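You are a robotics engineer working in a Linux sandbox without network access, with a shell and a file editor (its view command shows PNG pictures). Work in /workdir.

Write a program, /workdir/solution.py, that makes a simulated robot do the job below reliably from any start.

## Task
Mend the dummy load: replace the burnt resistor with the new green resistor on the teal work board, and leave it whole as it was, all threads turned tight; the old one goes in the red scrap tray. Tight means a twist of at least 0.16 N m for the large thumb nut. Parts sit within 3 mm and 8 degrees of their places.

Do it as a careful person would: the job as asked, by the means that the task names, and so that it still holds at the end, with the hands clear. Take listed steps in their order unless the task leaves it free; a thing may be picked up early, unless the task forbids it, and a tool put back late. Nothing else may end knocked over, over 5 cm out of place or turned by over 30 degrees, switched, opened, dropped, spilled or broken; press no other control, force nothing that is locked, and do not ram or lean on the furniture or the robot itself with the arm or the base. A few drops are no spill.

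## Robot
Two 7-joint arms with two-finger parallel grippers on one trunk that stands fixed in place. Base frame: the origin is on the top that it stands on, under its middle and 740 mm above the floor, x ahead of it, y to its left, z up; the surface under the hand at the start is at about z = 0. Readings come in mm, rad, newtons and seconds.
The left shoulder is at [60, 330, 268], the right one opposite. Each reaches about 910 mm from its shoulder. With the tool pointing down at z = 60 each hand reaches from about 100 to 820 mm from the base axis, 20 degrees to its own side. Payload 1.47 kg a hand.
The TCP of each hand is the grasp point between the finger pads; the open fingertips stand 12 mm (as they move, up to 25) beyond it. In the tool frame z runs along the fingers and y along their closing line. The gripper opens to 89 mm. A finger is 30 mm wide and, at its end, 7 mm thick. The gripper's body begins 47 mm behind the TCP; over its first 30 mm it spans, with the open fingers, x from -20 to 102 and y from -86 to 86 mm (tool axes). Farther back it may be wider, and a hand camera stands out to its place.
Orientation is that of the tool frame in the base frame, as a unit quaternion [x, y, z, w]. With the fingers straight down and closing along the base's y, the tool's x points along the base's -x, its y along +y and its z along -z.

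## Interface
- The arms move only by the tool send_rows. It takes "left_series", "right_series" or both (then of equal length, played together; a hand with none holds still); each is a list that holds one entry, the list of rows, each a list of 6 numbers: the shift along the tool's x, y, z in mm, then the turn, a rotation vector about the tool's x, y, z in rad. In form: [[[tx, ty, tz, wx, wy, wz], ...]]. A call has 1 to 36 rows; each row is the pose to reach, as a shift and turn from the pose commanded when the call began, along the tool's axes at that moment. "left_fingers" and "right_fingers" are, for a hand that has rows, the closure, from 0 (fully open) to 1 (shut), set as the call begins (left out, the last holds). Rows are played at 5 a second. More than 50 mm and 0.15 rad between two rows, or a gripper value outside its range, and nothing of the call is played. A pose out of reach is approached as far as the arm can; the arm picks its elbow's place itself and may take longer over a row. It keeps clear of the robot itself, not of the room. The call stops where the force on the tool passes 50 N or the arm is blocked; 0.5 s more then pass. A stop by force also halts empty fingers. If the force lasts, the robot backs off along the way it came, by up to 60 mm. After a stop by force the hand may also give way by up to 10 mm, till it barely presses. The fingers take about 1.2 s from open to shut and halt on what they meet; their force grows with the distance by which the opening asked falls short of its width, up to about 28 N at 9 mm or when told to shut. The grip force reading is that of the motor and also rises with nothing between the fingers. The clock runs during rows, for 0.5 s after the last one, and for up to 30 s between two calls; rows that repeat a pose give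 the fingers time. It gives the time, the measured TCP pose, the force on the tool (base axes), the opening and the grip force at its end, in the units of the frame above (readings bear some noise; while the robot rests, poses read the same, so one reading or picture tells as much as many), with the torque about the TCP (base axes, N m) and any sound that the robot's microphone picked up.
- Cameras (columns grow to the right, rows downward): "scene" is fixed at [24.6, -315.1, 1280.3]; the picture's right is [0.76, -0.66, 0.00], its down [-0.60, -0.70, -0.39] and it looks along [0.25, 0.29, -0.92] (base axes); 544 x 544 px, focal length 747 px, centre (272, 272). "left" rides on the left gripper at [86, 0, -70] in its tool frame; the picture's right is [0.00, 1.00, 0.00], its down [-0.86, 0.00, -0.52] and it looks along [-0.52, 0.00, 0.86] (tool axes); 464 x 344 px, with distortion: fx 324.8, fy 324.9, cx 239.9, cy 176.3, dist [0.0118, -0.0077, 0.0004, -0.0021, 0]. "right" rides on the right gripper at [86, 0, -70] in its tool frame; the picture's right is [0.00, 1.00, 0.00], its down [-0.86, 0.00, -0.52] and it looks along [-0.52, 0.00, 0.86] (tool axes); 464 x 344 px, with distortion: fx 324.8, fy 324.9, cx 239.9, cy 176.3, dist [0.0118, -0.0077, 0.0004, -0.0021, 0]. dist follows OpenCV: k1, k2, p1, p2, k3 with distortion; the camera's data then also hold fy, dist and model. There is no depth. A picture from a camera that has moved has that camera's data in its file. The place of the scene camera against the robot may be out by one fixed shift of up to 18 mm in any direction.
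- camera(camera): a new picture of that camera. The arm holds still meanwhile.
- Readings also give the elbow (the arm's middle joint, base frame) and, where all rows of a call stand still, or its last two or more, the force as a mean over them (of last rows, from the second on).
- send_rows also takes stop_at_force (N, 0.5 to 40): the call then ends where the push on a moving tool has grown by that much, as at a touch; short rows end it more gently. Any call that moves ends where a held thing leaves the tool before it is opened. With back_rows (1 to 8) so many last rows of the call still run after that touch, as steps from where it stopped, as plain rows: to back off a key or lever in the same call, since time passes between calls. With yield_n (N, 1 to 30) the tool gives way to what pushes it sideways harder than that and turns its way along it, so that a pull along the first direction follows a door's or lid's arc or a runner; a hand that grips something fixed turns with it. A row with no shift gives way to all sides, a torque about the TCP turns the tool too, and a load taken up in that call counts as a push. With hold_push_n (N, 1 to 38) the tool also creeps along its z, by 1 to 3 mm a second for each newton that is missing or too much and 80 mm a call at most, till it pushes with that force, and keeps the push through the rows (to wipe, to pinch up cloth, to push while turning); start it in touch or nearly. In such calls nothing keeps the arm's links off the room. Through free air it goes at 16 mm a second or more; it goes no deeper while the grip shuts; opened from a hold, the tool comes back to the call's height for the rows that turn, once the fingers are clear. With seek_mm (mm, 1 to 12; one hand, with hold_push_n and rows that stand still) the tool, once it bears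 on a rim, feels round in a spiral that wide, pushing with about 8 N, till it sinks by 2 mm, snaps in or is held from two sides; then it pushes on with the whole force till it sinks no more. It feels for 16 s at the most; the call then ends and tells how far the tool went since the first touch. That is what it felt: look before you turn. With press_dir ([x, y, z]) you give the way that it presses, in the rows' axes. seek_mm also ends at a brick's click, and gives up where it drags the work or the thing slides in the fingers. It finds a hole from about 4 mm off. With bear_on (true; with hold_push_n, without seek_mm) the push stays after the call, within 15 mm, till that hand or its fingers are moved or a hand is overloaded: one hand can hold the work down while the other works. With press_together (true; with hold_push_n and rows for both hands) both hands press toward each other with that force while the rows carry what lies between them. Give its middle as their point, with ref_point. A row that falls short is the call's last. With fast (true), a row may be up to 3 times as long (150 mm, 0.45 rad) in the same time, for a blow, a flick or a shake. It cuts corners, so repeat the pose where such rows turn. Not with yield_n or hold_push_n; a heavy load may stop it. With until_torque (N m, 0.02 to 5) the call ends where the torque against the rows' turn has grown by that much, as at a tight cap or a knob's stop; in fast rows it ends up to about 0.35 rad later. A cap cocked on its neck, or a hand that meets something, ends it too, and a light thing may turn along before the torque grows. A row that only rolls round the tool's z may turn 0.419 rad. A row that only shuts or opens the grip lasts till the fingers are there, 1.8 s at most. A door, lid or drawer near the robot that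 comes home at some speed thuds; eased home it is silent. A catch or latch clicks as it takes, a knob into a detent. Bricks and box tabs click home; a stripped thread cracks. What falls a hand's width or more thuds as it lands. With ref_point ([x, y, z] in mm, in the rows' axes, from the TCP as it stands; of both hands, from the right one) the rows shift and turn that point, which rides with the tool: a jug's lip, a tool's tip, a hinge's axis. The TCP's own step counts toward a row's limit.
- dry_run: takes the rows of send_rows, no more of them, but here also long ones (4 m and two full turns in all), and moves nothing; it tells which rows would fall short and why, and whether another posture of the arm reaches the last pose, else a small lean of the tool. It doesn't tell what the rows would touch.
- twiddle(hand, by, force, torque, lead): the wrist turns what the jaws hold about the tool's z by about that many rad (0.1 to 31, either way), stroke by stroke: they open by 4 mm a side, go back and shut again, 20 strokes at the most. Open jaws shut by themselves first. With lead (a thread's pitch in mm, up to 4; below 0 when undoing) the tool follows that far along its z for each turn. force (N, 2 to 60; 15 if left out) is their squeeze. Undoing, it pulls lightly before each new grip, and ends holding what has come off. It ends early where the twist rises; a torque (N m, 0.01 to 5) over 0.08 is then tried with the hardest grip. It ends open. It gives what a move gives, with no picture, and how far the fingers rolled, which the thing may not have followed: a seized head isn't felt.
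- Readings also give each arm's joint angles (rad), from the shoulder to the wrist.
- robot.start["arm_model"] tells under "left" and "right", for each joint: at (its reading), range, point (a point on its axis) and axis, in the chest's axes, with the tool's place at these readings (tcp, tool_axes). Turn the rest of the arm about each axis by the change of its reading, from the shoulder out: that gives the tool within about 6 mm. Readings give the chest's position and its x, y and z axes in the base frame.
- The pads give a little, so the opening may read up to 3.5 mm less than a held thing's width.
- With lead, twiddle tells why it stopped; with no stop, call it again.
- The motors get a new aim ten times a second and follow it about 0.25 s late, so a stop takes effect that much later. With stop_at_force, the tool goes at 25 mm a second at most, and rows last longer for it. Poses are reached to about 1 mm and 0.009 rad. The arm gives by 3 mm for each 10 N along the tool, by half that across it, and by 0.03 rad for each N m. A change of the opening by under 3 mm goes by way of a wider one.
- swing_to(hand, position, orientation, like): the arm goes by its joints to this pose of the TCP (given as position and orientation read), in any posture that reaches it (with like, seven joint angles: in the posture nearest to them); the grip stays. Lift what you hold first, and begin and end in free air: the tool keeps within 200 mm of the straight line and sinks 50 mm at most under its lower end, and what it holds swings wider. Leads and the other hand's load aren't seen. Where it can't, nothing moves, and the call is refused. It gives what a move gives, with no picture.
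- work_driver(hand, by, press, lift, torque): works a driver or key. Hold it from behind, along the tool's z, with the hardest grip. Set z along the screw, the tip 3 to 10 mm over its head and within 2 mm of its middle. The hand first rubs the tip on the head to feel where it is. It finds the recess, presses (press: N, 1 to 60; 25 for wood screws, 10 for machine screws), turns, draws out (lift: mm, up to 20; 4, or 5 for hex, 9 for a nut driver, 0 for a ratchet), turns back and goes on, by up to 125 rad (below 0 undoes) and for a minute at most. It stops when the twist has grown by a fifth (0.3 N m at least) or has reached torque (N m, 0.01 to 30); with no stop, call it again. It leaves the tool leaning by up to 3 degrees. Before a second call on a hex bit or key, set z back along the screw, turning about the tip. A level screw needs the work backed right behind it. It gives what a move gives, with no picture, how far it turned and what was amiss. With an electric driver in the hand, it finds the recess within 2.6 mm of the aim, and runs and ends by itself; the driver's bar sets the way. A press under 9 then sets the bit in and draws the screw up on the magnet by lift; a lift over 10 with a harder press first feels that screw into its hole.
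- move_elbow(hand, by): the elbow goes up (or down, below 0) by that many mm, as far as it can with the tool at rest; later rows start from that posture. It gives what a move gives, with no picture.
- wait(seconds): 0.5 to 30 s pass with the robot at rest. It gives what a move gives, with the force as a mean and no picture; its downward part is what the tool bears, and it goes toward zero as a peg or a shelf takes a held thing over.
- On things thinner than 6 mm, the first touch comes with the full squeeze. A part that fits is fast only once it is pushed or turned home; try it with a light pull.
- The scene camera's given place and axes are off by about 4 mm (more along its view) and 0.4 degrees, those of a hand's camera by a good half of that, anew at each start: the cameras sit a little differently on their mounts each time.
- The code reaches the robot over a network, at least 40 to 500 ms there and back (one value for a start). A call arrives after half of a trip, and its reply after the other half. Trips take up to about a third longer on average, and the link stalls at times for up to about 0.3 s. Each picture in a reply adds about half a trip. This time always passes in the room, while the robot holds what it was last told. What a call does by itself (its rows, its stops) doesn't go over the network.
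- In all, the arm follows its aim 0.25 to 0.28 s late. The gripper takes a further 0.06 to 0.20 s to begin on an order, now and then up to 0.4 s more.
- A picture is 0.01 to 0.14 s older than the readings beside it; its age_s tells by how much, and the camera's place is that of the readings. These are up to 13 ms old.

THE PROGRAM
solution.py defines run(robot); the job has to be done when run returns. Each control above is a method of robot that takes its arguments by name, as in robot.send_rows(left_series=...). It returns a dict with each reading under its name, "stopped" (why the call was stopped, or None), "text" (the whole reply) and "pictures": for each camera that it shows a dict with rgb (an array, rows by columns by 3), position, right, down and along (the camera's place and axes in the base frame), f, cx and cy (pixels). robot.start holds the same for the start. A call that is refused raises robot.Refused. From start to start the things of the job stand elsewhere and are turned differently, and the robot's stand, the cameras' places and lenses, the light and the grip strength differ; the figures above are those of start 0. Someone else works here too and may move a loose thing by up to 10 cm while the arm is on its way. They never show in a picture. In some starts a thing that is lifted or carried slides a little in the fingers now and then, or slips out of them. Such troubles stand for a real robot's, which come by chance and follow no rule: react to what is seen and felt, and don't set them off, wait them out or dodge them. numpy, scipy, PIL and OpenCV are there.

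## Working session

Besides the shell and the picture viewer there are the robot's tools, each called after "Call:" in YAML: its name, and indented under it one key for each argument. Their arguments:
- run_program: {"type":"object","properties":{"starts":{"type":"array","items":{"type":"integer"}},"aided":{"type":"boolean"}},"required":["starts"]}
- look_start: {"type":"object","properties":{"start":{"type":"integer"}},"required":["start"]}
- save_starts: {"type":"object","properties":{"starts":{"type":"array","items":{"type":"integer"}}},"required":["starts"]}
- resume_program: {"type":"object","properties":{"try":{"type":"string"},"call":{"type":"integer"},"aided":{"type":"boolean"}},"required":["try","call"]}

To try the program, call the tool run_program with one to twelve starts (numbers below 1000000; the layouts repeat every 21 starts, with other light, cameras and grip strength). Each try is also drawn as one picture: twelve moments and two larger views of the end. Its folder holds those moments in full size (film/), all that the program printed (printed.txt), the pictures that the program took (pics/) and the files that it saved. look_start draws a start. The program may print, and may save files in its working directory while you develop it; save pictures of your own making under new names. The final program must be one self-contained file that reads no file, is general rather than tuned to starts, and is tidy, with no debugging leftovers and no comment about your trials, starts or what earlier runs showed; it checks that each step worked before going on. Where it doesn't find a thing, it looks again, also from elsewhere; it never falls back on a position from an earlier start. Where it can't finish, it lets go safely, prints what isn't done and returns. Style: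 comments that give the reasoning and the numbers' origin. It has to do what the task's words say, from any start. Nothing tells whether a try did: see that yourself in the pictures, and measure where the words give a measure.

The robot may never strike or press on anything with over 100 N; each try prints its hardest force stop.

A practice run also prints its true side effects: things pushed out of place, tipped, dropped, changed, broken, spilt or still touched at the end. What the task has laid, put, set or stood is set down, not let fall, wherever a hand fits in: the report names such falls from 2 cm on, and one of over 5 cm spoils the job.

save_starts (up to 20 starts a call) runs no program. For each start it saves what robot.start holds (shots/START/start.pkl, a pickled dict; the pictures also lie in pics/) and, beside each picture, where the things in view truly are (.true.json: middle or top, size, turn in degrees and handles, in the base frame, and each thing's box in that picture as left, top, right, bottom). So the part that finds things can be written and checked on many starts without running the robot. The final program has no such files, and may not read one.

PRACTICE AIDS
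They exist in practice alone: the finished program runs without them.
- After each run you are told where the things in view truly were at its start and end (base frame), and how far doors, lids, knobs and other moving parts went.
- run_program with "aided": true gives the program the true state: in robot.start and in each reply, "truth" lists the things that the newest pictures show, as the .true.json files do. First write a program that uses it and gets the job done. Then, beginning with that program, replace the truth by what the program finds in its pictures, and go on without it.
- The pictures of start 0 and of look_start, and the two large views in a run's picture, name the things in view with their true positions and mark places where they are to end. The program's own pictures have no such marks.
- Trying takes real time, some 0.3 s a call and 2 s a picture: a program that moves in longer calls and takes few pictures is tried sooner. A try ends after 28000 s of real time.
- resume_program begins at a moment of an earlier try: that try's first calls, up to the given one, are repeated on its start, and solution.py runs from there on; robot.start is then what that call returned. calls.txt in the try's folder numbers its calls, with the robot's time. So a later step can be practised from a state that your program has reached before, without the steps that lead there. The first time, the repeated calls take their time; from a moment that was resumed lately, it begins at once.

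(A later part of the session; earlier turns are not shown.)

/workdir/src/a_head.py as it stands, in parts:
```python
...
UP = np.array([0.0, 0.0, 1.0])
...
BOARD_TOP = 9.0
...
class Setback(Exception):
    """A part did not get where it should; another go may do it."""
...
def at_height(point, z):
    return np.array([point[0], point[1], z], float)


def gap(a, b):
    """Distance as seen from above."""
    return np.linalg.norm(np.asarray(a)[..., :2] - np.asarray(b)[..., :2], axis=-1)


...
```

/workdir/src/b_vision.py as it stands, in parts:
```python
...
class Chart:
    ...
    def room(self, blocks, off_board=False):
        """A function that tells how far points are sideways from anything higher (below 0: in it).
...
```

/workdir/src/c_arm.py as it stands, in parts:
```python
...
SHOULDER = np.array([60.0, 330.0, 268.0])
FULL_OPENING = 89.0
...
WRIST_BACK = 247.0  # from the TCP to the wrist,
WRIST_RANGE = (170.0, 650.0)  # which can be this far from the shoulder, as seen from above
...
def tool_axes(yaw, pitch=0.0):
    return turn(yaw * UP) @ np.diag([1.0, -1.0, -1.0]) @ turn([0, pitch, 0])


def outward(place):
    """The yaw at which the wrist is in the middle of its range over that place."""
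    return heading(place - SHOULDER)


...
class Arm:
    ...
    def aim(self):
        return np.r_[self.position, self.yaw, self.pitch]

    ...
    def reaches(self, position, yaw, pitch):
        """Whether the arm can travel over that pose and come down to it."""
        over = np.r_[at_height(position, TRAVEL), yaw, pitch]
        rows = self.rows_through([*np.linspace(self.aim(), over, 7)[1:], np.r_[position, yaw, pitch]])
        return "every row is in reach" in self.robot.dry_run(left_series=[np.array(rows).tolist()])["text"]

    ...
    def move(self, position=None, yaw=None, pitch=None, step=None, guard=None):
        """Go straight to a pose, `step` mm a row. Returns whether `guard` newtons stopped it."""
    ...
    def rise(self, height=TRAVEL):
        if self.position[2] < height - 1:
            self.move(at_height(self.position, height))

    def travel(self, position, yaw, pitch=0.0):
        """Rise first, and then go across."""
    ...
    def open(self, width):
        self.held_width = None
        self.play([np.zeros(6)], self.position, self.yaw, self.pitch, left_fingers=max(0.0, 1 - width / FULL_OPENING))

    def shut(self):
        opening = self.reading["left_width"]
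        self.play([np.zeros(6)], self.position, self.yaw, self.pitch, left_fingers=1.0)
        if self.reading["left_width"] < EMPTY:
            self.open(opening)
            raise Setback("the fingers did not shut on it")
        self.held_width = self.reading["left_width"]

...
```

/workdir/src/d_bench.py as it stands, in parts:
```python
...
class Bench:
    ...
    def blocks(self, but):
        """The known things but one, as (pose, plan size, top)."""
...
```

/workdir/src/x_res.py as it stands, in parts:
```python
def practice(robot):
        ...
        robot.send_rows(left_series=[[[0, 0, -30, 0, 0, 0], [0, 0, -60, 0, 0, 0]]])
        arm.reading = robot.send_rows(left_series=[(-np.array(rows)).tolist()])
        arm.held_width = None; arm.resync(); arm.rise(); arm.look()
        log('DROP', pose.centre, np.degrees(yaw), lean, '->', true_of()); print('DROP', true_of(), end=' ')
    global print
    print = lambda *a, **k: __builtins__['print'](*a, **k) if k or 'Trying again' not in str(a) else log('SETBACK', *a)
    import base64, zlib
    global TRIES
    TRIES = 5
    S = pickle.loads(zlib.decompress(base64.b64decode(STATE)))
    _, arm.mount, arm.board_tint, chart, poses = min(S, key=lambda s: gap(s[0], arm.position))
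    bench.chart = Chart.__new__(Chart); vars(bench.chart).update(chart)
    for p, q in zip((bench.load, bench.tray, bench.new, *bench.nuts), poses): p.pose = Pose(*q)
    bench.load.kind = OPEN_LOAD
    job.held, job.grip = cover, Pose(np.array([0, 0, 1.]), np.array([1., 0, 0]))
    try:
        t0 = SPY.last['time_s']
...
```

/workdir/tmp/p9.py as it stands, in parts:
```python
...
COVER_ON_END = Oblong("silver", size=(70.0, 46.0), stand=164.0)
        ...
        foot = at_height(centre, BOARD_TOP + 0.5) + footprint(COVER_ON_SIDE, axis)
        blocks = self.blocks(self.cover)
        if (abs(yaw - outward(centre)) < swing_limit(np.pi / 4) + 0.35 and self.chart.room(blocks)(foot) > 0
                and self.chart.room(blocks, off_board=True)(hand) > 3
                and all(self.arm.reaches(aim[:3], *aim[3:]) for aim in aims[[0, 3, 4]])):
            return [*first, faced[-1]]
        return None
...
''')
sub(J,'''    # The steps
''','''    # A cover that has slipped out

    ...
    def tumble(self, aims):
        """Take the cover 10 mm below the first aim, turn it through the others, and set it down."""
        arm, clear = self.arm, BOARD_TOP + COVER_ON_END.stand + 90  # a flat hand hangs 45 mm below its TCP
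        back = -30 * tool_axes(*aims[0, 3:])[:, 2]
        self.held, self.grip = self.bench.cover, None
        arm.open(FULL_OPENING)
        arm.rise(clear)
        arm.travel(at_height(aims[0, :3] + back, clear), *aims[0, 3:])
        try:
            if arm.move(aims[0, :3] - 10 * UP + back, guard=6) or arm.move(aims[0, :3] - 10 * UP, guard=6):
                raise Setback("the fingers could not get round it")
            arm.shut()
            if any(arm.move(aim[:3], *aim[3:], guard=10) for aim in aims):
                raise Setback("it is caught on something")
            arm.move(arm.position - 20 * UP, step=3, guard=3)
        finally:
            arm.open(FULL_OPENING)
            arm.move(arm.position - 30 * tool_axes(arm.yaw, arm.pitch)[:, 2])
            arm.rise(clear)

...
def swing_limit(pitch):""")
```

Call:
resume_program:
  try: "040_start3"
  call: 189
  aided: true

```text
start 3: the program ran to its end; ended at 505 s after 150 calls; force stops 0; side effects: none; picture: runs/042_start3/film.png
truly, at the start (base frame, mm): green resistor middle [404.0, 270.0, 41.0], turned -74.0 degrees; vented cover middle [364.0, 136.0, 68.0], turned -90.0 degrees; large thumb nut middle [364.0, 179.0, 110.0], turned -90.0 degrees; large thumb nut middle [364.0, 93.0, 110.0], turned -90.0 degrees; red scrap tray top [401.0, -61.0, 13.0], turned -33.0 degrees; red scrap tray middle [401.0, -61.0, 22.0], turned 147.0 degrees; dummy load leaflet middle [654.0, 118.0, 133.0], turned -92.0 degrees; dummy load base middle [364.0, 128.0, 64.0], turned -90.0 degrees; teal work board middle [374.0, 136.0, 12.0], turned -90.0 degrees; orange t-shirt middle [278.0, 598.0, 51.0], its own corners (two of the hem, then the upper outer ends) [[279.0, 684.0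, 1.0], [250.0, 646.0, 2.0], [187.0, 520.0, 1.0], [208.0, 664.0, 1.0]], the middle of its top edge [241.0, 544.0, 77.0], 11% lying open; folded blue t-shirt middle [583.0, 587.0, 29.0], turned -89.0 degrees; green t-shirt middle [328.0, -318.0, 42.0], its own corners (two of the hem, then the upper outer ends) [[292.0, -197.0, 2.0], [195.0, -351.0, 11.0], [265.0, -376.0, 11.0], [342.0, -265.0, 1.0]], the middle of its top edge [277.0, -423.0, 8.0], 12% lying open; folded blue t-shirt middle [588.0, 593.0, 10.0], turned -91.0 degrees
truly, at the end (base frame, mm): green resistor middle [364.0, 198.0, 65.0], turned -90.0 degrees; green resistor middle [364.0, 160.0, 65.0], turned -90.0 degrees; green resistor middle [404.0, 270.0, 41.0], turned -74.0 degrees; green resistor middle [364.0, 74.0, 65.0], turned -90.0 degrees; vented cover middle [437.0, 355.0, 32.0], turned 0.0 degrees; large thumb nut middle [281.0, -103.0, 16.0], turned 112.0 degrees; large thumb nut middle [245.0, -5.0, 16.0], turned 23.0 degrees; burnt resistor middle [364.0, 112.0, 65.0], turned -90.0 degrees; red scrap tray top [401.0, -61.0, 13.0], turned -33.0 degrees; orange t-shirt middle [278.0, 598.0, 51.0], its own corners (two of the hem, then the upper outer ends) [[279.0, 684.0, 1.0], [250.0, 646.0, 2.0], [187.0, 520.0, 1.0], [208.0, 664.0, 1.0]], the middle of its top edge [241.0, 544.0, 77.0], 11% lying open; dummy load base middle [364.0, 128.0, 64.0], turned -90.0 degrees; folded blue t-shirt middle [583.0, 587.0, 29.0], turned -89.0 degrees; teal work board middle [374.0, 136.0, 12.0], turned -90.0 degrees
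FAILED the cover did not get there in 5 tries
wall 139 sim 505 pics 22
```

```bash
cd /workdir; d=$(ls -d runs/* | tail -1); echo $d; grep -v dry_run $d/log.txt | cut -c1-210 | head -130
```

```text
runs/042_start3
#1 t328.6 swing_to {'hand': 'left'} p [372.3 286.  215. ] yaw 45 q3 0.2 q7 0.8 F [-0.3  0.1 -0.2] Tz 0.02 w 88.7 
#2 t331.6 send_rows {} p [361.3 128.4 327.7] yaw -34 q3 0.2 q7 -0.1 F [-0.1 -0.7 -0.3] Tz -0.03 w 88.7 
#3 t332.6 swing_to {'hand': 'left'} p [360.1 129.8 328. ] yaw -34 q3 0.0 q7 -0.0 F [-0.9 -0.3 -0.4] Tz 0.0 w 88.7 
#4 t334.8 send_rows {} p [333.8 286.7 225.7] yaw 0 q3 0.0 q7 0.3 F [ 0.1 -0.7  0. ] Tz 0.03 w 88.7 
PIC 0 practice>right_cover>find_dropped_cover>shows_it>look_down
  cand cover [] 
  cand cover [('0.75/0.44', [283.2, 361.4, 79.0], [0.69, 0.72, 0.0]), ('0.58/0.53', [282.6, 363.9, 72.8], [0.7, 0.72, 0.01])] err [ 10.2 -18.6  12. ] tilt 90
#6 t336.8 send_rows {} p [246.3 360.5 226.5] yaw 0 q3 -0.3 q7 0.0 F [0.1 0.  0.2] Tz 0.01 w 88.7 
PIC 1 practice>right_cover>find_dropped_cover>shows_it>look_down
  cand cover [('1.19/0.94', [273.1, 380.3, 55.0], [0.69, 0.72, 0.0])] err [  0.1   0.3 -12. ] tilt 90
  dropped (164.0, 70.0) [273.1 380.3  55. ] [0.69, 0.72, 0.0] [([273.0, 380.0, 32.0], 46.0, 90)]
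#8 t339.4 send_rows {} p [378.1 279.5 216.1] yaw 46 q3 0.2 q7 0.9 F [ 0.5 -0.8  0.1] Tz -0.01 w 88.7 
PIC 2 practice>right_cover>find_crown
  crown 1.0
#11 t341.4 send_rows {} p [286.8 395.8 215.6] yaw 46 q3 -0.1 q7 0.6 F [ 0.1 -0.2 -1. ] Tz -0.01 w 88.7 
PIC 3 practice>right_cover>find>confirm
  cand cover [('1.21/0.93', [272.8, 379.8, 55.0], [0.69, 0.72, 0.0]), ('1.21/0.92', [272.8, 379.8, 55.0], [0.69, 0.72, 0.0])] err [ -0.2  -0.2 -12. ] tilt 90
#14 t342.4 send_rows {'left_fingers': 0.0} p [287.1 395.7 215.7] yaw 46 q3 -0.1 q7 0.6 F [ 0.3  0.3 -0.3] Tz 0.0 w 88.7 
#15 t343.6 send_rows {} p [272.3 381.2 214.8] yaw 46 q3 -0.1 q7 0.6 F [ 0.  -0.2 -0.1] Tz 0.0 w 88.7 
#16 t349.2 send_rows {'stop_at_force': 6} p [272.9 379.3  91.4] yaw 46 q3 -0.1 q7 0.6 F [-0.6  1.1  0.4] Tz 0.02 w 88.7 
PIC 4 practice>right_cover>pick_up>reach_for>stays
  cand cover [('1.16/0.95', [273.2, 380.2, 55.0], [0.69, 0.72, 0.0]), ('1.16/0.94', [273.3, 380.3, 55.0], [0.69, 0.72, 0.0])] err [  0.2   0.2 -12. ] tilt 90
#18 t351.6 send_rows {'stop_at_force': 6} p [273.8 379.4  57.1] yaw 46 q3 -0.1 q7 0.6 F [-0.4  0.5 -0.2] Tz -0.01 w 88.7 
PIC 5 practice>right_cover>pick_up>reach_for>stays
  cand cover [('1.18/0.78', [273.2, 380.0, 55.0], [0.69, 0.72, 0.0]), ('1.18/0.77', [273.2, 380.0, 55.0], [0.69, 0.72, 0.0])] err [  0.2   0.  -12. ] tilt 90
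  grasp cover [273.2 380.   55. ] [0.69, 0.72, 0.0] off [0. 0. 1.] yaw 46 pitch 0 w 70 False err [  0.2   0.  -12. ] tilt 90
== t352 reach_for cover
#20 t353.8 send_rows {'left_fingers': 1.0} p [273.5 379.4  57.2] yaw 46 q3 -0.1 q7 0.6 F [-0.4  0.7  0.2] Tz 0.02 w 69.4 
#21 t355.6 send_rows {'stop_at_force': 15} p [273.2 380.9  80.6] yaw 46 q3 -0.1 q7 0.6 F [-0.3 -0.6 -2.6] Tz -0.03 w 69.4 
== t356 pick_up cover
  spot cover [436.3 354.3  55. ] [1.0, -0.0, 0.0] yaw -0 pitch 0
#29 t358.7 send_rows {} p [273.3 379.3 132.5] yaw 46 q3 -0.1 q7 0.6 F [ 0.2  0.1 -1.5] Tz 0.0 w 69.4 
#30 t360.6 send_rows {} p [273.9 380.6 132.9] yaw 0 q3 -0.2 q7 -0.1 F [-0.1 -0.3 -2.5] Tz -0.04 w 69.4 
#31 t362.8 send_rows {} p [435.8 354.2 131.3] yaw 0 q3 -0.2 q7 -0.0 F [-0.2  0.  -3.1] Tz -0.02 w 69.4 
#32 t366.2 send_rows {'stop_at_force': 4} p [435.7 355.1  67.7] yaw 0 q3 -0.2 q7 -0.1 F [ 0.4  0.3 -1.4] Tz 0.01 w 69.4 
#33 t368.0 send_rows {'stop_at_force': 3} p [436.  354.9  57.4] yaw 0 q3 -0.2 q7 -0.1 F [-0.7 -0.4 -0.7] Tz 0.01 w 69.4 ["stopped in row 5 (left hand): the force on the tool changed by as much as was asked; the
#34 t369.1 send_rows {'left_fingers': 0.06} p [436.5 355.   57.6] yaw 0 q3 -0.2 q7 -0.1 F [ 0.1 -0.3 -0.5] Tz -0.02 w 83.1 
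#36 t371.0 send_rows {} p [434.4 353.1 214.7] yaw 0 q3 -0.2 q7 -0.0 F [0.3 0.4 0.5] Tz 0.02 w 83.1 
#37 t372.2 send_rows {} p [455.6 354.  214.6] yaw 0 q3 -0.2 q7 -0.0 F [0.1 0.7 0.6] Tz -0.04 w 83.1 
PIC 6 practice>right_cover>lay_down>find>confirm
  cand cover [('1.23/0.94', [436.5, 354.4, 55.0], [1.0, 0.0, 0.0]), ('1.23/0.93', [436.5, 354.4, 55.0], [1.0, 0.0, 0.0])] err [ -0.5  -0.6 -12. ] tilt 90
== t372 lay_down cover
#39 t374.5 send_rows {} p [359.6 130.6 328.7] yaw -34 q3 0.1 q7 -0.1 F [ 0.1 -0.1 -0.3] Tz 0.02 w 83.1 
#40 t375.4 swing_to {'hand': 'left'} p [360.3 130.2 327.5] yaw -34 q3 0.0 q7 -0.0 F [-0.8  0.7  0.3] Tz 0.0 w 83.1 
#41 t377.6 send_rows {} p [398.4 352.1 227.2] yaw -0 q3 -0.2 q7 0.1 F [ 0.4 -0.4  0.3] Tz -0.02 w 83.1 
PIC 7 practice>right_cover>find_dropped_cover>shows_it>look_down
  cand cover [('1.23/0.89', [435.9, 354.4, 55.0], [1.0, 0.0, 0.0]), ('1.23/0.88', [435.9, 354.4, 55.0], [1.0, 0.0, 0.0])] err [ -1.1  -0.6 -12. ] tilt 90
#43 t378.8 send_rows {} p [398.3 352.9 226.2] yaw -0 q3 -0.2 q7 0.1 F [-1.1 -0.1 -1. ] Tz 0.02 w 83.1 
PIC 8 practice>right_cover>find_dropped_cover>shows_it>look_down
  cand cover [('1.23/0.92', [436.2, 354.7, 55.0], [1.0, 0.0, 0.0]), ('1.23/0.92', [436.2, 354.7, 55.0], [1.0, 0.0, 0.0])] err [ -0.8  -0.3 -12. ] tilt 90
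  dropped (164.0, 70.0) [436.2 354.7  55. ] [1.0, 0.0, 0.0] [([437.0, 355.0, 32.0], 0.0, 90)]
#45 t380.7 send_rows {} p [436.4 210.2 216.3] yaw 0 q3 -0.0 q7 0.3 F [ 0.4  0.3 -0.3] Tz 0.0 w 83.1 
PIC 9 practice>right_cover>find_crown
  crown 1.0
#50 t382.2 send_rows {'left_fingers': 0.0} p [436.5 209.9 216.3] yaw 0 q3 -0.0 q7 0.3 F [-0.7  0.1  0.7] Tz 0.0 w 88.9 
#51 t383.6 send_rows {} p [437.2 210.  263.8] yaw 0 q3 -0.0 q7 0.3 F [-0.6  0.5 -0.1] Tz -0.01 w 88.9 
#52 t385.8 send_rows {} p [367.2 355.2 260.8] yaw 0 q3 -0.3 q7 0.1 F [-0.4  0.2  0.7] Tz 0.02 w 88.9 
#53 t388.7 send_rows {'stop_at_force': 6} p [366.4 356.1 204.5] yaw 0 q3 -1.1 q7 0.6 F [ 0.   0.2 -0.8] Tz 0.0 w 88.9 ['left hand out of reach, approached as far as the arm can: row 2 (row 2: joint 4 at its end
#54 t389.5 send_rows {'stop_at_force': 6} p [368.6 356.1 200.4] yaw 0 q3 -1.1 q7 0.7 F [-0.3 -0.1  0.3] Tz -0.02 w 88.9 ['left hand out of reach, approached as far as the arm can: row 1 (row 1: joint 4 at its e
#55 t391.5 send_rows {'left_fingers': 1.0} p [368.4 356.7 200.4] yaw 0 q3 -1.1 q7 0.6 F [1.2 0.4 1.4] Tz 0.01 w 0.0 
#56 t393.5 send_rows {'left_fingers': 0.0} p [368.3 356.7 200.3] yaw 0 q3 -1.1 q7 0.6 F [-0.2 -0.1  0.2] Tz 0.03 w 88.9 
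#57 t394.3 send_rows {'left_fingers': 0.0} p [368.3 356.7 200.3] yaw 0 q3 -1.1 q7 0.6 F [-0.5 -0.4 -0.5] Tz 0.0 w 88.9 
#58 t395.3 send_rows {} p [353.4 356.9 217.1] yaw 0 q3 -1.0 q7 0.6 F [ 0.3 -0.9 -0.2] Tz 0.0 w 88.9 ['left hand out of reach, approached as far as the arm can: row 2 (row 2: joint 2, 4 at its end (1 is at the s
#59 t396.4 send_rows {} p [354.  356.8 258. ] yaw 0 q3 -0.7 q7 0.7 F [-0.4  0.  -0.4] Tz -0.02 w 88.9 
  !! tumble Setback('the fingers did not shut on it')
SETBACK The cover: the fingers did not shut on it. Trying again.
#60 t397.5 swing_to {'hand': 'left'} p [354.3 356.6 257.9] yaw 0 q3 -0.7 q7 0.6 F [ 0.6 -0.4 -0.2] Tz 0.01 w 88.9 
#61 t399.9 send_rows {} p [360.9 131.2 327.8] yaw -34 q3 -0.6 q7 0.3 F [ 0.  -0.2 -0.1] Tz 0.0 w 88.9 
#62 t401.6 swing_to {'hand': 'left'} p [360.2 130.  328. ] yaw -34 q3 0.0 q7 -0.0 F [-0.4 -0.4 -0.9] Tz 0.0 w 88.9 
#63 t403.8 send_rows {} p [398.9 354.1 225.7] yaw 0 q3 -0.2 q7 0.1 F [-0.2 -0.6  0.6] Tz 0.01 w 88.9 
PIC 10 practice>right_cover>find_dropped_cover>shows_it>look_down
  cand cover [('1.23/0.85', [436.2, 354.6, 55.0], [1.0, 0.01, 0.0]), ('1.23/0.85', [436.2, 354.6, 55.0], [-1.0, -0.01, 0.0])] err [ -0.8  -0.4 -12. ] tilt 90
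#65 t405.0 send_rows {} p [399.  354.  225.9] yaw 0 q3 -0.2 q7 0.1 F [-0.2 -0.5 -0.1] Tz 0.02 w 88.9 
PIC 11 practice>right_cover>find_dropped_cover>shows_it>look_down
  cand cover [('1.24/0.91', [436.2, 355.0, 55.0], [1.0, 0.01, 0.0]), ('1.24/0.91', [436.2, 355.0, 55.0], [-1.0, -0.01, 0.0])] err [ -0.8  -0.  -12. ] tilt 90
  dropped (164.0, 70.0) [436.2 355.   55. ] [1.0, 0.01, 0.0] [([437.0, 355.0, 32.0], 0.0, 90)]
#67 t407.0 send_rows {} p [436.8 210.2 214.6] yaw 0 q3 -0.0 q7 0.3 F [ 0.3  0.1 -0.4] Tz -0.03 w 88.9 
PIC 12 practice>right_cover>find_crown
  crown 1.0
#72 t408.4 send_rows {'left_fingers': 0.0} p [436.7 210.2 214.5] yaw 0 q3 -0.0 q7 0.3 F [ 0.9  0.4 -0.3] Tz 0.02 w 88.9 
#73 t409.8 send_rows {} p [435.9 210.4 262.6] yaw 0 q3 -0.0 q7 0.3 F [ 0.1 -0.1  0.4] Tz 0.01 w 88.9 
#74 t411.9 send_rows {} p [364.8 356.7 265. ] yaw 0 q3 -0.3 q7 0.1 F [-0.1 -0.6 -0.5] Tz 0.01 w 88.9 
#75 t414.8 send_rows {'stop_at_force': 6} p [365.8 358.6 205.5] yaw 0 q3 -1.1 q7 0.6 F [-0.8 -0.4  0.3] Tz 0.0 w 88.9 ['left hand out of reach, approached as far as the arm can: row 2 (row 2: joint 4 at its end
#76 t415.6 send_rows {'stop_at_force': 6} p [367.5 358.1 201. ] yaw 0 q3 -1.1 q7 0.6 F [ 0.3 -0.1 -0.1] Tz -0.04 w 88.9 ['left hand out of reach, approached as far as the arm can: row 1 (row 1: joint 4 at its e
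#77 t417.6 send_rows {'left_fingers': 1.0} p [367.4 358.  200.9] yaw 0 q3 -1.1 q7 0.6 F [-0.1 -0.6  0.1] Tz 0.0 w 0.0 
#78 t419.5 send_rows {'left_fingers': 0.0} p [367.5 357.9 200.8] yaw 0 q3 -1.1 q7 0.6 F [-0.2  1.  -1.2] Tz -0.02 w 88.9 
#79 t420.3 send_rows {'left_fingers': 0.0} p [367.5 357.9 200.8] yaw 0 q3 -1.1 q7 0.6 F [-0.4  0.2  0.7] Tz -0.02 w 88.9 
#80 t421.7 send_rows {} p [348.7 356.6 223.6] yaw 0 q3 -0.9 q7 0.6 F [ 0.2 -0.3  0.1] Tz -0.02 w 88.9 
#81 t422.8 send_rows {} p [347.3 357.7 265.2] yaw 0 q3 -0.7 q7 0.6 F [-0.6 -0.9  0.1] Tz -0.01 w 88.9 
  !! tumble Setback('the fingers did not shut on it')
SETBACK The cover: the fingers did not shut on it. Trying again.
#82 t423.9 swing_to {'hand': 'left'} p [346.8 358.2 262.6] yaw 0 q3 -0.6 q7 0.5 F [-0.1  0.3  0.7] Tz 0.0 w 88.9 
#83 t426.3 send_rows {} p [360.6 130.2 325.7] yaw -34 q3 -0.6 q7 0.2 F [-0.4  0.2  0.2] Tz 0.03 w 88.9 
#84 t427.9 swing_to {'hand': 'left'} p [359.9 130.1 327.2] yaw -34 q3 0.0 q7 -0.0 F [0.  0.4 0.4] Tz 0.03 w 88.9 
#85 t430.1 send_rows {} p [397.4 355.3 224.2] yaw -0 q3 -0.2 q7 0.1 F [ 0.1  0.3 -0.5] Tz -0.02 w 88.9 
PIC 13 practice>right_cover>find_dropped_cover>shows_it>look_down
  cand cover [('1.22/0.87', [436.2, 354.8, 55.0], [-1.0, -0.01, 0.0]), ('1.22/0.87', [436.2, 354.8, 55.0], [1.0, 0.01, 0.0])] err [ -0.8  -0.2 -12. ] tilt 90
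#87 t431.2 send_rows {} p [398.3 355.7 224.7] yaw -0 q3 -0.2 q7 0.1 F [-0.2  1.1  0.1] Tz 0.0 w 88.9 
PIC 14 practice>right_cover>find_dropped_cover>shows_it>look_down
  cand cover [('1.23/0.89', [436.2, 354.8, 55.0], [1.0, 0.0, 0.0]), ('1.23/0.89', [436.2, 354.8, 55.0], [1.0, 0.0, 0.0])] err [ -0.8  -0.2 -12. ] tilt 90
  dropped (164.0, 70.0) [436.2 354.8  55. ] [1.0, 0.0, 0.0] [([437.0, 355.0, 32.0], 0.0, 90)]
#89 t433.2 send_rows {} p [435.7 209.4 214. ] yaw 0 q3 -0.0 q7 0.3 F [-0.4  0.4 -0.7] Tz 0.01 w 88.9 
PIC 15 practice>right_cover>find_crown
  crown 1.0
#94 t434.3 send_rows {'left_fingers': 0.0} p [435.6 209.8 214. ] yaw 0 q3 -0.0 q7 0.3 F [-0.2  0.3 -0.5] Tz 0.01 w 88.9 
#95 t435.7 send_rows {} p [436.6 209.5 262.2] yaw 0 q3 -0.0 q7 0.3 F [ 0.5 -0.7 -0.6] Tz -0.01 w 88.9 
#96 t437.9 send_rows {} p [364.4 355.  263.6] yaw 0 q3 -0.3 q7 0.1 F [-0.2  0.3 -0.2] Tz 0.02 w 88.9 
#97 t440.7 send_rows {'stop_at_force': 6} p [366.5 356.1 204.1] yaw 1 q3 -1.1 q7 0.7 F [ 0.2  0.6 -0.4] Tz 0.0 w 88.9 ['left hand out of reach, approached as far as the arm can: row 2 (row 2: joint 4 at its end
#98 t441.5 send_rows {'stop_at_force': 6} p [367.8 355.9 199.7] yaw 0 q3 -1.1 q7 0.7 F [-0.6 -0.7 -0.5] Tz 0.03 w 88.9 ['left hand out of reach, approached as far as the arm can: row 1 (row 1: joint 4 at its en
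#99 t443.5 send_rows {'left_fingers': 1.0} p [367.8 355.7 199.6] yaw 1 q3 -1.1 q7 0.7 F [ 0.1 -0.8 -0.6] Tz -0.01 w 0.0 
#100 t445.5 send_rows {'left_fingers': 0.0} p [367.8 355.7 199.5] yaw 1 q3 -1.1 q7 0.7 F [-0.4 -0.2 -0.3] Tz -0.01 w 88.8 
#101 t446.2 send_rows {'left_fingers': 0.0} p [367.8 355.7 199.5] yaw 1 q3 -1.1 q7 0.7 F [ 0.7 -1.3  0.4] Tz 0.0 w 88.8 
#102 t447.4 send_rows {} p [350.1 354.2 221.8] yaw 1 q3 -0.9 q7 0.6 F [-0.1 -0.2 -0.1] Tz 0.03 w 88.8 
#103 t448.6 send_rows {} p [350.3 353.4 263.5] yaw 0 q3 -0.7 q7 0.7 F [ 0.2 -0.7 -0.2] Tz -0.02 w 88.8 
  !! tumble Setback('the fingers did not shut on it')
SETBACK The cover: the fingers did not shut on it. Trying again.
#104 t449.7 swing_to {'hand': 'left'} p [346.8 355.8 263. ] yaw 0 q3 -0.6 q7 0.5 F [ 0.5  0.3 -0.2] Tz -0.04 w 88.8 
#105 t452.1 send_rows {} p [358.1 128.1 329.7] yaw -34 q3 -0.6 q7 0.3 F [-1.2  0.9  0.6] Tz -0.02 w 88.8 
#106 t453.7 swing_to {'hand': 'left'} p [360.  129.8 328.1] yaw -34 q3 0.0 q7 -0.0 F [-0.5 -0.6  0.2] Tz 0.01 w 88.8 
#107 t455.9 send_rows {} p [399.1 353.6 223.9] yaw -0 q3 -0.2 q7 0.1 F [-0.5  0.2 -0.5] Tz -0.01 w 88.8 
PIC 16 practice>right_cover>find_dropped_cover>shows_it>look_down
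  cand cover [('1.23/0.89', [436.6, 354.6, 55.0], [1.0, 0.01, 0.0]), ('1.23/0.89', [436.6, 354.6, 55.0], [1.0, 0.01, 0.0])] err [ -0.4  -0.4 -12. ] tilt 90
#109 t457.1 send_rows {} p [400.  354.  225.4] yaw -0 q3 -0.2 q7 0.1 F [0.1 0.1 0.4] Tz 0.03 w 88.8 
PIC 17 practice>right_cover>find_dropped_cover>shows_it>look_down
  cand cover [('1.23/0.93', [436.5, 354.7, 55.0], [-1.0, -0.0, 0.0]), ('1.23/0.92', [436.5, 354.7, 55.0], [1.0, 0.0, 0.0])] err [ -0.5  -0.3 -12. ] tilt 90
  dropped (164.0, 70.0) [436.5 354.7  55. ] [1.0, 0.0, -0.0] [([437.0, 355.0, 32.0], 0.0, 90)]
#111 t459.1 send_rows {} p [436.  208.5 215.7] yaw 0 q3 -0.0 q7 0.3 F [ 0.6 -0.4  0.2] Tz -0.01 w 88.8 
PIC 18 practice>right_cover>find_crown
  crown 1.0
#116 t460.2 send_rows {'left_fingers': 0.0} p [436.1 208.9 215.8] yaw 0 q3 -0.0 q7 0.3 F [ 0.  -0.3 -0.5] Tz 0.04 w 88.8 
```

```bash
cd /workdir/tmp; python3 - <<'E'
s=open('p9.py').read()
a=s.index("        arm, clear = self.arm, BOARD_TOP"); b=s.index("    # The steps\n''')",a)
s=s[:a]+'''        arm, clear = self.arm, BOARD_TOP + COVER_ON_END.stand + 90  # a flat hand hangs 45 mm below its TCP
        arm.open(FULL_OPENING)
        arm.rise(clear)
        arm.travel(at_height(aims[0], clear), *aims[0, 3:])
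        try:
            if arm.move(aims[0, :3] - 10 * UP, guard=6):
                raise Setback("the fingers could not get round it")
            arm.shut()
            if any(arm.move(aim[:3], *aim[3:], guard=10) for aim in aims):
                raise Setback("it is caught on something")
            arm.move(arm.position - 20 * UP, step=3, guard=3)
        finally:
            arm.open(FULL_OPENING)
            arm.rise(clear)

'''+s[b:]
a=s.index("        blocks = self.blocks(self.cover)\n"); b=s.index("            return [*first, faced[-1]]")
s=s[:a]+'''        wrist, blocks = aims[0, :3] - WRIST_BACK * tool_axes(*aims[0, 3:])[:, 2], self.blocks(self.cover)
        if (abs(yaw - outward(centre)) < swing_limit(np.pi / 4) + 0.35 and gap(wrist, SHOULDER) > WRIST_RANGE[0]
                and self.chart.room(blocks)(foot) > 0 and self.chart.room(blocks, off_board=True)(hand) > 3
                and all(self.arm.reaches(aim[:3], *aim[3:]) for aim in aims[[0, 3, 4]])):
'''+s[b:]
open('p9.py','w').write(s)
E
python3 p9.py; cd ..; sed -i 's/TRIES = 5/TRIES = 4/' src/x_res.py; ./build.sh z_dev.py x_res.py
```

```text
1985 ../solution.py
```

Call:
resume_program:
  try: "040_start3"
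  call: 189
  aided: true

```text
start 3: the program ran to its end; ended at 508 s after 113 calls; force stops 0; side effects: none; picture: runs/043_start3/film.png
truly, at the start (base frame, mm): green resistor middle [404.0, 270.0, 41.0], turned -74.0 degrees; vented cover middle [364.0, 136.0, 68.0], turned -90.0 degrees; large thumb nut middle [364.0, 179.0, 110.0], turned -90.0 degrees; large thumb nut middle [364.0, 93.0, 110.0], turned -90.0 degrees; red scrap tray top [401.0, -61.0, 13.0], turned -33.0 degrees; red scrap tray middle [401.0, -61.0, 22.0], turned 147.0 degrees; dummy load leaflet middle [654.0, 118.0, 133.0], turned -92.0 degrees; dummy load base middle [364.0, 128.0, 64.0], turned -90.0 degrees; teal work board middle [374.0, 136.0, 12.0], turned -90.0 degrees; orange t-shirt middle [278.0, 598.0, 51.0], its own corners (two of the hem, then the upper outer ends) [[279.0, 684.0, 1.0], [250.0, 646.0, 2.0], [187.0, 520.0, 1.0], [208.0, 664.0, 1.0]], the middle of its top edge [241.0, 544.0, 77.0], 11% lying open; folded blue t-shirt middle [583.0, 587.0, 29.0], turned -89.0 degrees; green t-shirt middle [328.0, -318.0, 42.0], its own corners (two of the hem, then the upper outer ends) [[292.0, -197.0, 2.0], [195.0, -351.0, 11.0], [265.0, -376.0, 11.0], [342.0, -265.0, 1.0]], the middle of its top edge [277.0, -423.0, 8.0], 12% lying open; folded blue t-shirt middle [588.0, 593.0, 10.0], turned -91.0 degrees
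truly, at the end (base frame, mm): green resistor middle [364.0, 198.0, 65.0], turned -90.0 degrees; green resistor middle [364.0, 160.0, 65.0], turned -90.0 degrees; green resistor middle [404.0, 270.0, 41.0], turned -74.0 degrees; green resistor middle [364.0, 74.0, 65.0], turned -90.0 degrees; vented cover middle [364.0, 356.0, 44.0], turned 0.0 degrees; large thumb nut middle [281.0, -103.0, 16.0], turned 112.0 degrees; large thumb nut middle [245.0, -5.0, 16.0], turned 23.0 degrees; burnt resistor middle [364.0, 112.0, 65.0], turned -90.0 degrees; red scrap tray top [401.0, -61.0, 13.0], turned -33.0 degrees; orange t-shirt middle [278.0, 598.0, 51.0], its own corners (two of the hem, then the upper outer ends) [[279.0, 684.0, 1.0], [250.0, 646.0, 2.0], [187.0, 520.0, 1.0], [208.0, 664.0, 1.0]], the middle of its top edge [241.0, 544.0, 77.0], 11% lying open; dummy load base middle [364.0, 128.0, 64.0], turned -90.0 degrees; folded blue t-shirt middle [583.0, 587.0, 29.0], turned -89.0 degrees; teal work board middle [374.0, 136.0, 12.0], turned -90.0 degrees; folded blue t-shirt middle [588.0, 593.0, 10.0], turned -91.0 degrees
ok [([364.0, 356.0, 44.0], 0.0, 0)] believed -0 177 s
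wall 149 sim 508 pics 18
```

```bash
cd /workdir; d=$(ls -d runs/* | tail -1); echo $d; grep -v dry_run $d/log.txt | awk '/spot cover/{n++} n' | cut -c1-190 | grep -v '^PIC' | head -80
```

```text
runs/043_start3
  spot cover [340.3 330.3  55. ] [-0.71, -0.71, 0.0] yaw -135 pitch 0
#26 t358.6 send_rows {} p [272.2 379.  197. ] yaw 46 q3 -0.0 q7 0.6 F [ 0.9 -0.7 -1.1] Tz -0.01 w 69.9 
#27 t363.6 send_rows {} p [273.6 380.6 197.7] yaw -121 q3 -0.6 q7 -1.8 F [-0.5 -0.4 -1.9] Tz 0.0 w 69.9 
#28 t365.1 send_rows {} p [340.9 329.4 197. ] yaw -134 q3 -0.7 q7 -1.8 F [-0.1  0.5 -1.4] Tz 0.02 w 69.9 
#29 t366.7 send_rows {} p [340.3 331.5 133.2] yaw -134 q3 -0.9 q7 -1.8 F [-0.4  0.6 -2.9] Tz -0.02 w 69.9 
#30 t367.7 send_rows {} p [340.1 331.5 132.8] yaw -135 q3 -0.9 q7 -1.8 F [ 0.1  1.1 -2.6] Tz 0.0 w 69.9 
#31 t371.1 send_rows {'stop_at_force': 4} p [338.6 331.5  67.5] yaw -135 q3 -1.1 q7 -1.8 F [-0.2  0.6 -0.8] Tz -0.01 w 69.9 
#32 t372.8 send_rows {'stop_at_force': 3} p [339.5 330.8  57.2] yaw -135 q3 -1.1 q7 -1.8 F [ 0.6  0.8 -1.4] Tz -0.02 w 69.9 ["stopped in row 6 (left hand): the force on the tool changed by a
#33 t374.0 send_rows {'left_fingers': 0.06} p [339.6 330.9  57.3] yaw -135 q3 -1.1 q7 -1.8 F [0.4 0.1 0.7] Tz -0.01 w 84.3 
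#35 t375.8 send_rows {} p [340.3 332.8 214.4] yaw -135 q3 -0.7 q7 -1.8 F [ 0.  -0.7  0. ] Tz -0.01 w 84.3 
#36 t377.0 send_rows {} p [326.6 316.3 214.8] yaw -135 q3 -0.6 q7 -1.8 F [ 0.4 -0.3  0.2] Tz 0.02 w 84.3 
  cand cover [('1.22/0.99', [339.2, 330.6, 55.0], [-0.71, -0.71, 0.0]), ('1.22/0.99', [339.2, 330.6, 55.0], [0.71, 0.71, 0.0])] err [  0.2  -0.4 -12. ] tilt 90
== t377 lay_down cover
#38 t380.7 send_rows {} p [359.8 130.5 327.3] yaw -34 q3 -0.1 q7 0.0 F [-1.1  0.1 -0.3] Tz 0.01 w 84.3 
#39 t381.7 swing_to {'hand': 'left'} p [359.8 130.4 328.1] yaw -34 q3 -0.0 q7 0.0 F [0.2 0.1 0.2] Tz -0.01 w 84.3 
#40 t383.9 send_rows {} p [302.8 330.  226.7] yaw -0 q3 -0.1 q7 0.2 F [ 0.7  0.5 -0.1] Tz -0.02 w 84.3 
  cand cover [('1.17/0.90', [338.8, 330.8, 55.0], [-0.7, -0.71, 0.0]), ('1.17/0.90', [338.8, 330.8, 55.0], [0.7, 0.71, 0.0])] err [ -0.2  -0.2 -12. ] tilt 90
#42 t385.0 send_rows {} p [302.5 330.6 226.9] yaw -0 q3 -0.1 q7 0.1 F [ 0.7  0.2 -0.1] Tz 0.0 w 84.3 
  cand cover [('1.16/0.90', [339.0, 330.9, 55.0], [0.7, 0.71, 0.0]), ('1.16/0.89', [339.0, 330.9, 55.0], [-0.7, -0.71, 0.0])] err [ -0.   -0.1 -12. ] tilt 90
  dropped (164.0, 70.0) [339.  330.9  55. ] [-0.7, -0.71, -0.0] [([339.0, 331.0, 32.0], -135.0, 90)]
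#44 t387.6 send_rows {} p [442.6 228.4 215.2] yaw 46 q3 0.2 q7 1.0 F [ 0.3  0.4 -0.1] Tz -0.03 w 84.3 
  crown 1.0
#49 t388.9 send_rows {'left_fingers': 0.0} p [442.6 228.3 215.2] yaw 45 q3 0.2 q7 1.0 F [-0.2 -0.1  1.1] Tz -0.03 w 88.5 
#50 t390.3 send_rows {} p [441.5 229.3 263.4] yaw 45 q3 0.2 q7 1.0 F [0.  0.6 0.5] Tz -0.01 w 88.5 
#51 t392.5 send_rows {} p [304.3 294.7 263.5] yaw 45 q3 0.5 q7 1.3 F [ 0.  -0.2  0.2] Tz 0.01 w 88.5 
#52 t402.8 send_rows {'stop_at_force': 6} p [306.4 295.8  44.8] yaw 45 q3 0.1 q7 2.7 F [-0.3 -0.3 -0.7] Tz 0.01 w 88.5 
#53 t404.7 send_rows {'left_fingers': 1.0} p [306.5 295.3  44.9] yaw 45 q3 0.1 q7 2.7 F [-0.4 -0.5 -0.3] Tz -0.05 w 69.7 
#54 t405.9 send_rows {'stop_at_force': 10} p [305.7 294.9  55.1] yaw 45 q3 0.1 q7 2.6 F [ 1.1  0.8 -3. ] Tz 0.0 w 69.7 
#55 t409.2 send_rows {'stop_at_force': 10} p [312.6 304.5 116.1] yaw 45 q3 -0.4 q7 1.5 F [ 0.1 -0.7 -1.1] Tz -0.02 w 69.7 
#56 t411.6 send_rows {'stop_at_force': 10} p [328.5 321.5 150.8] yaw 45 q3 -0.9 q7 1.1 F [-0.6  0.5 -1.4] Tz 0.03 w 69.7 
#57 t413.5 send_rows {'stop_at_force': 10} p [348.5 340.3 150.4] yaw 45 q3 -1.7 q7 0.7 F [ 0.  -0.2 -2. ] Tz 0.01 w 69.7 
#58 t416.7 send_rows {'stop_at_force': 10} p [329.6 340.1 151.1] yaw 136 q3 -0.7 q7 1.6 F [ 0.5  0.5 -1.9] Tz 0.02 w 69.7 
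#59 t418.0 send_rows {'stop_at_force': 3} p [330.  340.6 143.4] yaw 136 q3 -0.6 q7 1.5 F [-0.8  0.  -2. ] Tz -0.02 w 69.7 ["left hand out of reach, approached as far as the arm can: row 4 (r
#60 t419.2 send_rows {'left_fingers': 0.0} p [330.  340.6 143.4] yaw 136 q3 -0.6 q7 1.5 F [-0.2  0.1 -0.3] Tz 0.01 w 89.0 
#61 t420.8 send_rows {} p [328.2 340.9 264.2] yaw 135 q3 -0.4 q7 1.8 F [ 0.3 -0.1  0.5] Tz 0.02 w 89.0 
== t421 tumble [303.8 295.3  55.    0.8   0.8] [329.8 340.  151.    2.4  -0.8]
#62 t421.6 swing_to {'hand': 'left'} p [330.  340.5 262.6] yaw 135 q3 -0.4 q7 1.8 F [0.1 0.3 1.1] Tz -0.01 w 89.0 
#63 t424.6 send_rows {} p [344.7 233.9 295.7] yaw 51 q3 -0.4 q7 1.1 F [1.  0.5 0.4] Tz 0.03 w 89.0 
#64 t427.5 send_rows {} p [359.4 129.4 326.8] yaw -34 q3 -0.2 q7 0.1 F [-0.7  0.2 -0.4] Tz 0.03 w 89.0 
#65 t428.7 swing_to {'hand': 'left'} p [360.3 130.  327.9] yaw -34 q3 0.0 q7 -0.0 F [ 0.6 -1.3 -0.7] Tz 0.01 w 89.0 
#66 t430.9 send_rows {} p [302.6 331.2 224.7] yaw -0 q3 -0.1 q7 0.1 F [ 0.  -0.4  0.2] Tz 0.01 w 89.0 
  cand cover [] 
  cand cover [('1.27/1.00', [337.2, 330.8, 173.0], [0.71, 0.7, 0.0]), ('1.27/1.00', [337.2, 330.8, 173.0], [0.71, 0.7, 0.0])] err [ 0.2 -0.2 47. ] tilt 90
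#68 t432.1 send_rows {} p [300.4 331.2 224.8] yaw -0 q3 -0.1 q7 0.1 F [0.1 0.4 0.1] Tz 0.0 w 89.0 
  cand cover [] 
  cand cover [('1.27/1.00', [337.2, 330.7, 173.0], [0.71, 0.7, 0.0]), ('1.27/1.00', [337.2, 330.7, 173.0], [0.71, 0.7, 0.0])] err [ 0.2 -0.3 47. ] tilt 90
  dropped (70.0, 46.0) [337.2 330.7 173. ] [0.71, 0.7, 0.0] [([337.0, 331.0, 91.0], -140.0, 90)]
#70 t433.2 send_rows {'left_fingers': 0.0} p [300.4 331.2 224.9] yaw -0 q3 -0.1 q7 0.1 F [ 0.   0.8 -0.8] Tz -0.04 w 89.0 
#71 t434.4 send_rows {} p [300.7 332.1 263.2] yaw -0 q3 -0.1 q7 0.1 F [ 0.4 -0.4  0.2] Tz 0.04 w 89.0 
#72 t437.4 send_rows {} p [355.8 349.4 262.5] yaw 45 q3 -0.3 q7 0.4 F [ 0.1 -0.5 -0.5] Tz -0.02 w 89.0 
#73 t443.0 send_rows {'stop_at_force': 6} p [353.5 349.6 141.5] yaw 45 q3 -0.3 q7 0.3 F [ 0.3 -0.2  0.3] Tz 0.01 w 89.0 
#74 t445.1 send_rows {'left_fingers': 1.0} p [353.8 349.5 141.6] yaw 45 q3 -0.3 q7 0.3 F [-0.2 -0.4 -0.9] Tz 0.0 w 46.1 
#75 t446.3 send_rows {'stop_at_force': 10} p [354.6 349.4 151.5] yaw 45 q3 -0.3 q7 0.3 F [-0.1 -0.6 -1. ] Tz 0.02 w 46.1 
#76 t448.3 send_rows {'stop_at_force': 10} p [334.2 329.2 163.5] yaw 45 q3 -0.2 q7 0.6 F [ 0.  -0.5 -1.5] Tz 0.01 w 46.1 
#77 t450.6 send_rows {'stop_at_force': 10} p [313.3 309.4 137. ] yaw 44 q3 0.2 q7 1.0 F [-0.3  0.  -2.4] Tz 0.02 w 46.1 
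#78 t453.9 send_rows {'stop_at_force': 10} p [300.8 296.2  79. ] yaw 45 q3 0.3 q7 2.3 F [ 0.8 -0.2 -2.1] Tz 0.01 w 46.1 
#79 t455.6 send_rows {'stop_at_force': 3} p [301.2 296.4  69.1] yaw 45 q3 0.4 q7 2.4 F [-1.   0.1 -1.2] Tz 0.04 w 46.1 ["stopped in row 5 (left hand): the force on the tool changed by as muc
#80 t457.1 send_rows {'left_fingers': 0.0} p [301.4 296.3  69.1] yaw 44 q3 0.4 q7 2.4 F [ 0.5 -0.1  0.7] Tz 0.0 w 88.3 
#81 t459.1 send_rows {} p [299.7 296.7 263.8] yaw 45 q3 0.2 q7 1.7 F [0.2 0.9 0.7] Tz 0.0 w 88.3 
== t459 tumble [355.  348.3 151.    0.8  -0.8] [301.5 295.7  79.    0.8   0.8]
#82 t461.1 send_rows {} p [299.8 329.7 225.6] yaw -0 q3 -0.5 q7 0.7 F [ 0.1 -0.6  0.6] Tz -0.05 w 88.3 
  cand cover [] 
  cand cover [] 
  cand cover [('1.28/1.00', [337.5, 331.9, 79.0], [-0.72, -0.7, 0.0]), ('1.28/1.00', [337.5, 331.9, 79.0], [0.72, 0.7, 0.0])] err [0.5 0.9 0. ] tilt 0
#84 t462.4 send_rows {} p [300.1 331.  225.5] yaw -0 q3 -0.5 q7 0.7 F [-0.2 -0.2  0.1] Tz -0.03 w 88.3 
  cand cover [] 
  cand cover [] 
  cand cover [('1.28/1.00', [337.2, 331.6, 79.0], [-0.72, -0.7, 0.0]), ('1.28/1.00', [337.2, 331.6, 79.0], [0.72, 0.7, 0.0])] err [0.2 0.6 0. ] tilt 0
  dropped (164.0, 46.0) [337.2 331.6  79. ] [-0.72, -0.7, 0.0] [([337.0, 331.0, 44.0], -136.0, 0)]
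#87 t467.3 send_rows {} p [323.5 316.8 215.6] yaw -136 q3 -0.9 q7 -1.3 F [ 1.2  0.6 -0.2] Tz -0.01 w 88.3 
  cand cover [('1.27/1.00', [337.5, 331.0, 79.0], [-0.72, -0.7, 0.0]), ('1.27/1.00', [337.5, 331.0, 79.0], [0.72, 0.7, 0.0]), ('0.70/0.24', [563.9, 277.3, 70.0], [0.91, 0.4, 0.0])] err [0.5 
#90 t468.7 send_rows {'left_fingers': 0.24} p [322.8 317.6 215.6] yaw -136 q3 -0.9 q7 -1.3 F [ 0.4  0.1 -0.4] Tz 0.01 w 67.4 
#91 t469.9 send_rows {} p [338.7 330.  215.7] yaw -136 q3 -0.9 q7 -1.3 F [0.4 0.  0.1] Tz 0.01 w 67.4 
#92 t474.6 send_rows {'stop_at_force': 6} p [338.5 330.3 115.2] yaw -136 q3 -1.2 q7 -1.4 F [ 0.  -0.3  0.5] Tz 0.02 w 67.4 
  cand cover [('1.27/0.96', [337.5, 331.9, 79.0], [-0.72, -0.7, 0.0]), ('1.24/0.62', [332.2, 326.8, 79.0], [0.72, 0.7, 0.0])] err [0.5 0.9 0. ] tilt 0
#94 t477.0 send_rows {'stop_at_force': 6} p [339.2 330.   79.4] yaw -136 q3 -1.3 q7 -1.4 F [-0.3  0.7 -1.3] Tz 0.01 w 67.4 
  cand cover [('1.28/0.96', [337.4, 331.8, 79.0], [-0.72, -0.7, 0.0]), ('1.22/0.59', [310.9, 305.9, 79.0], [0.72, 0.7, 0.0])] err [0.4 0.8 0. ] tilt 0
  grasp cover [337.4 331.8  79. ] [-0.72, -0.7, 0.0] off [0. 0. 1.] yaw -136 pitch 0 w 46 False err [0.4 0.8 0. ] tilt 0
== t477 reach_for cover
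#96 t479.0 send_rows {'left_fingers': 1.0} p [339.1 330.2  79.6] yaw -136 q3 -1.3 q7 -1.4 F [-1.   0.8 -0.8] Tz -0.02 w 46.2 
```

```bash
cd /workdir; grep '^#59' runs/043_start3/log.txt; tail -3 runs/043_start3/log.txt | cut -c1-200; ls runs | tail -3; md5sum solution.py
```

```text
#59 t418.0 send_rows {'stop_at_force': 3} p [330.  340.6 143.4] yaw 136 q3 -0.6 q7 1.5 F [-0.8  0.  -2. ] Tz -0.02 w 69.7 ["left hand out of reach, approached as far as the arm can: row 4 (row 4: the arm would meet the robot's body; short by 3.0 mm and 0.0 rad)"]
RESULT ok [([364.0, 356.0, 44.0], 0.0, 0)] t 177
#112 t506.1 send_rows {} p [384.5 352.8 327.8] yaw -0 q3 -0.8 q7 0.6 F [-0.3 -0.1  0.7] Tz 0.0 w 60.6 
#113 t507.7 send_rows {} p [311.6 429.4 326.8] yaw 22 q3 -0.7 q7 0.8 F [ 0.7  0.5 -0.7] Tz 0.01 w 60.6 
041_start3
042_start3
043_start3
380775fba31c30ad9cad9322ad96278a  solution.py
```

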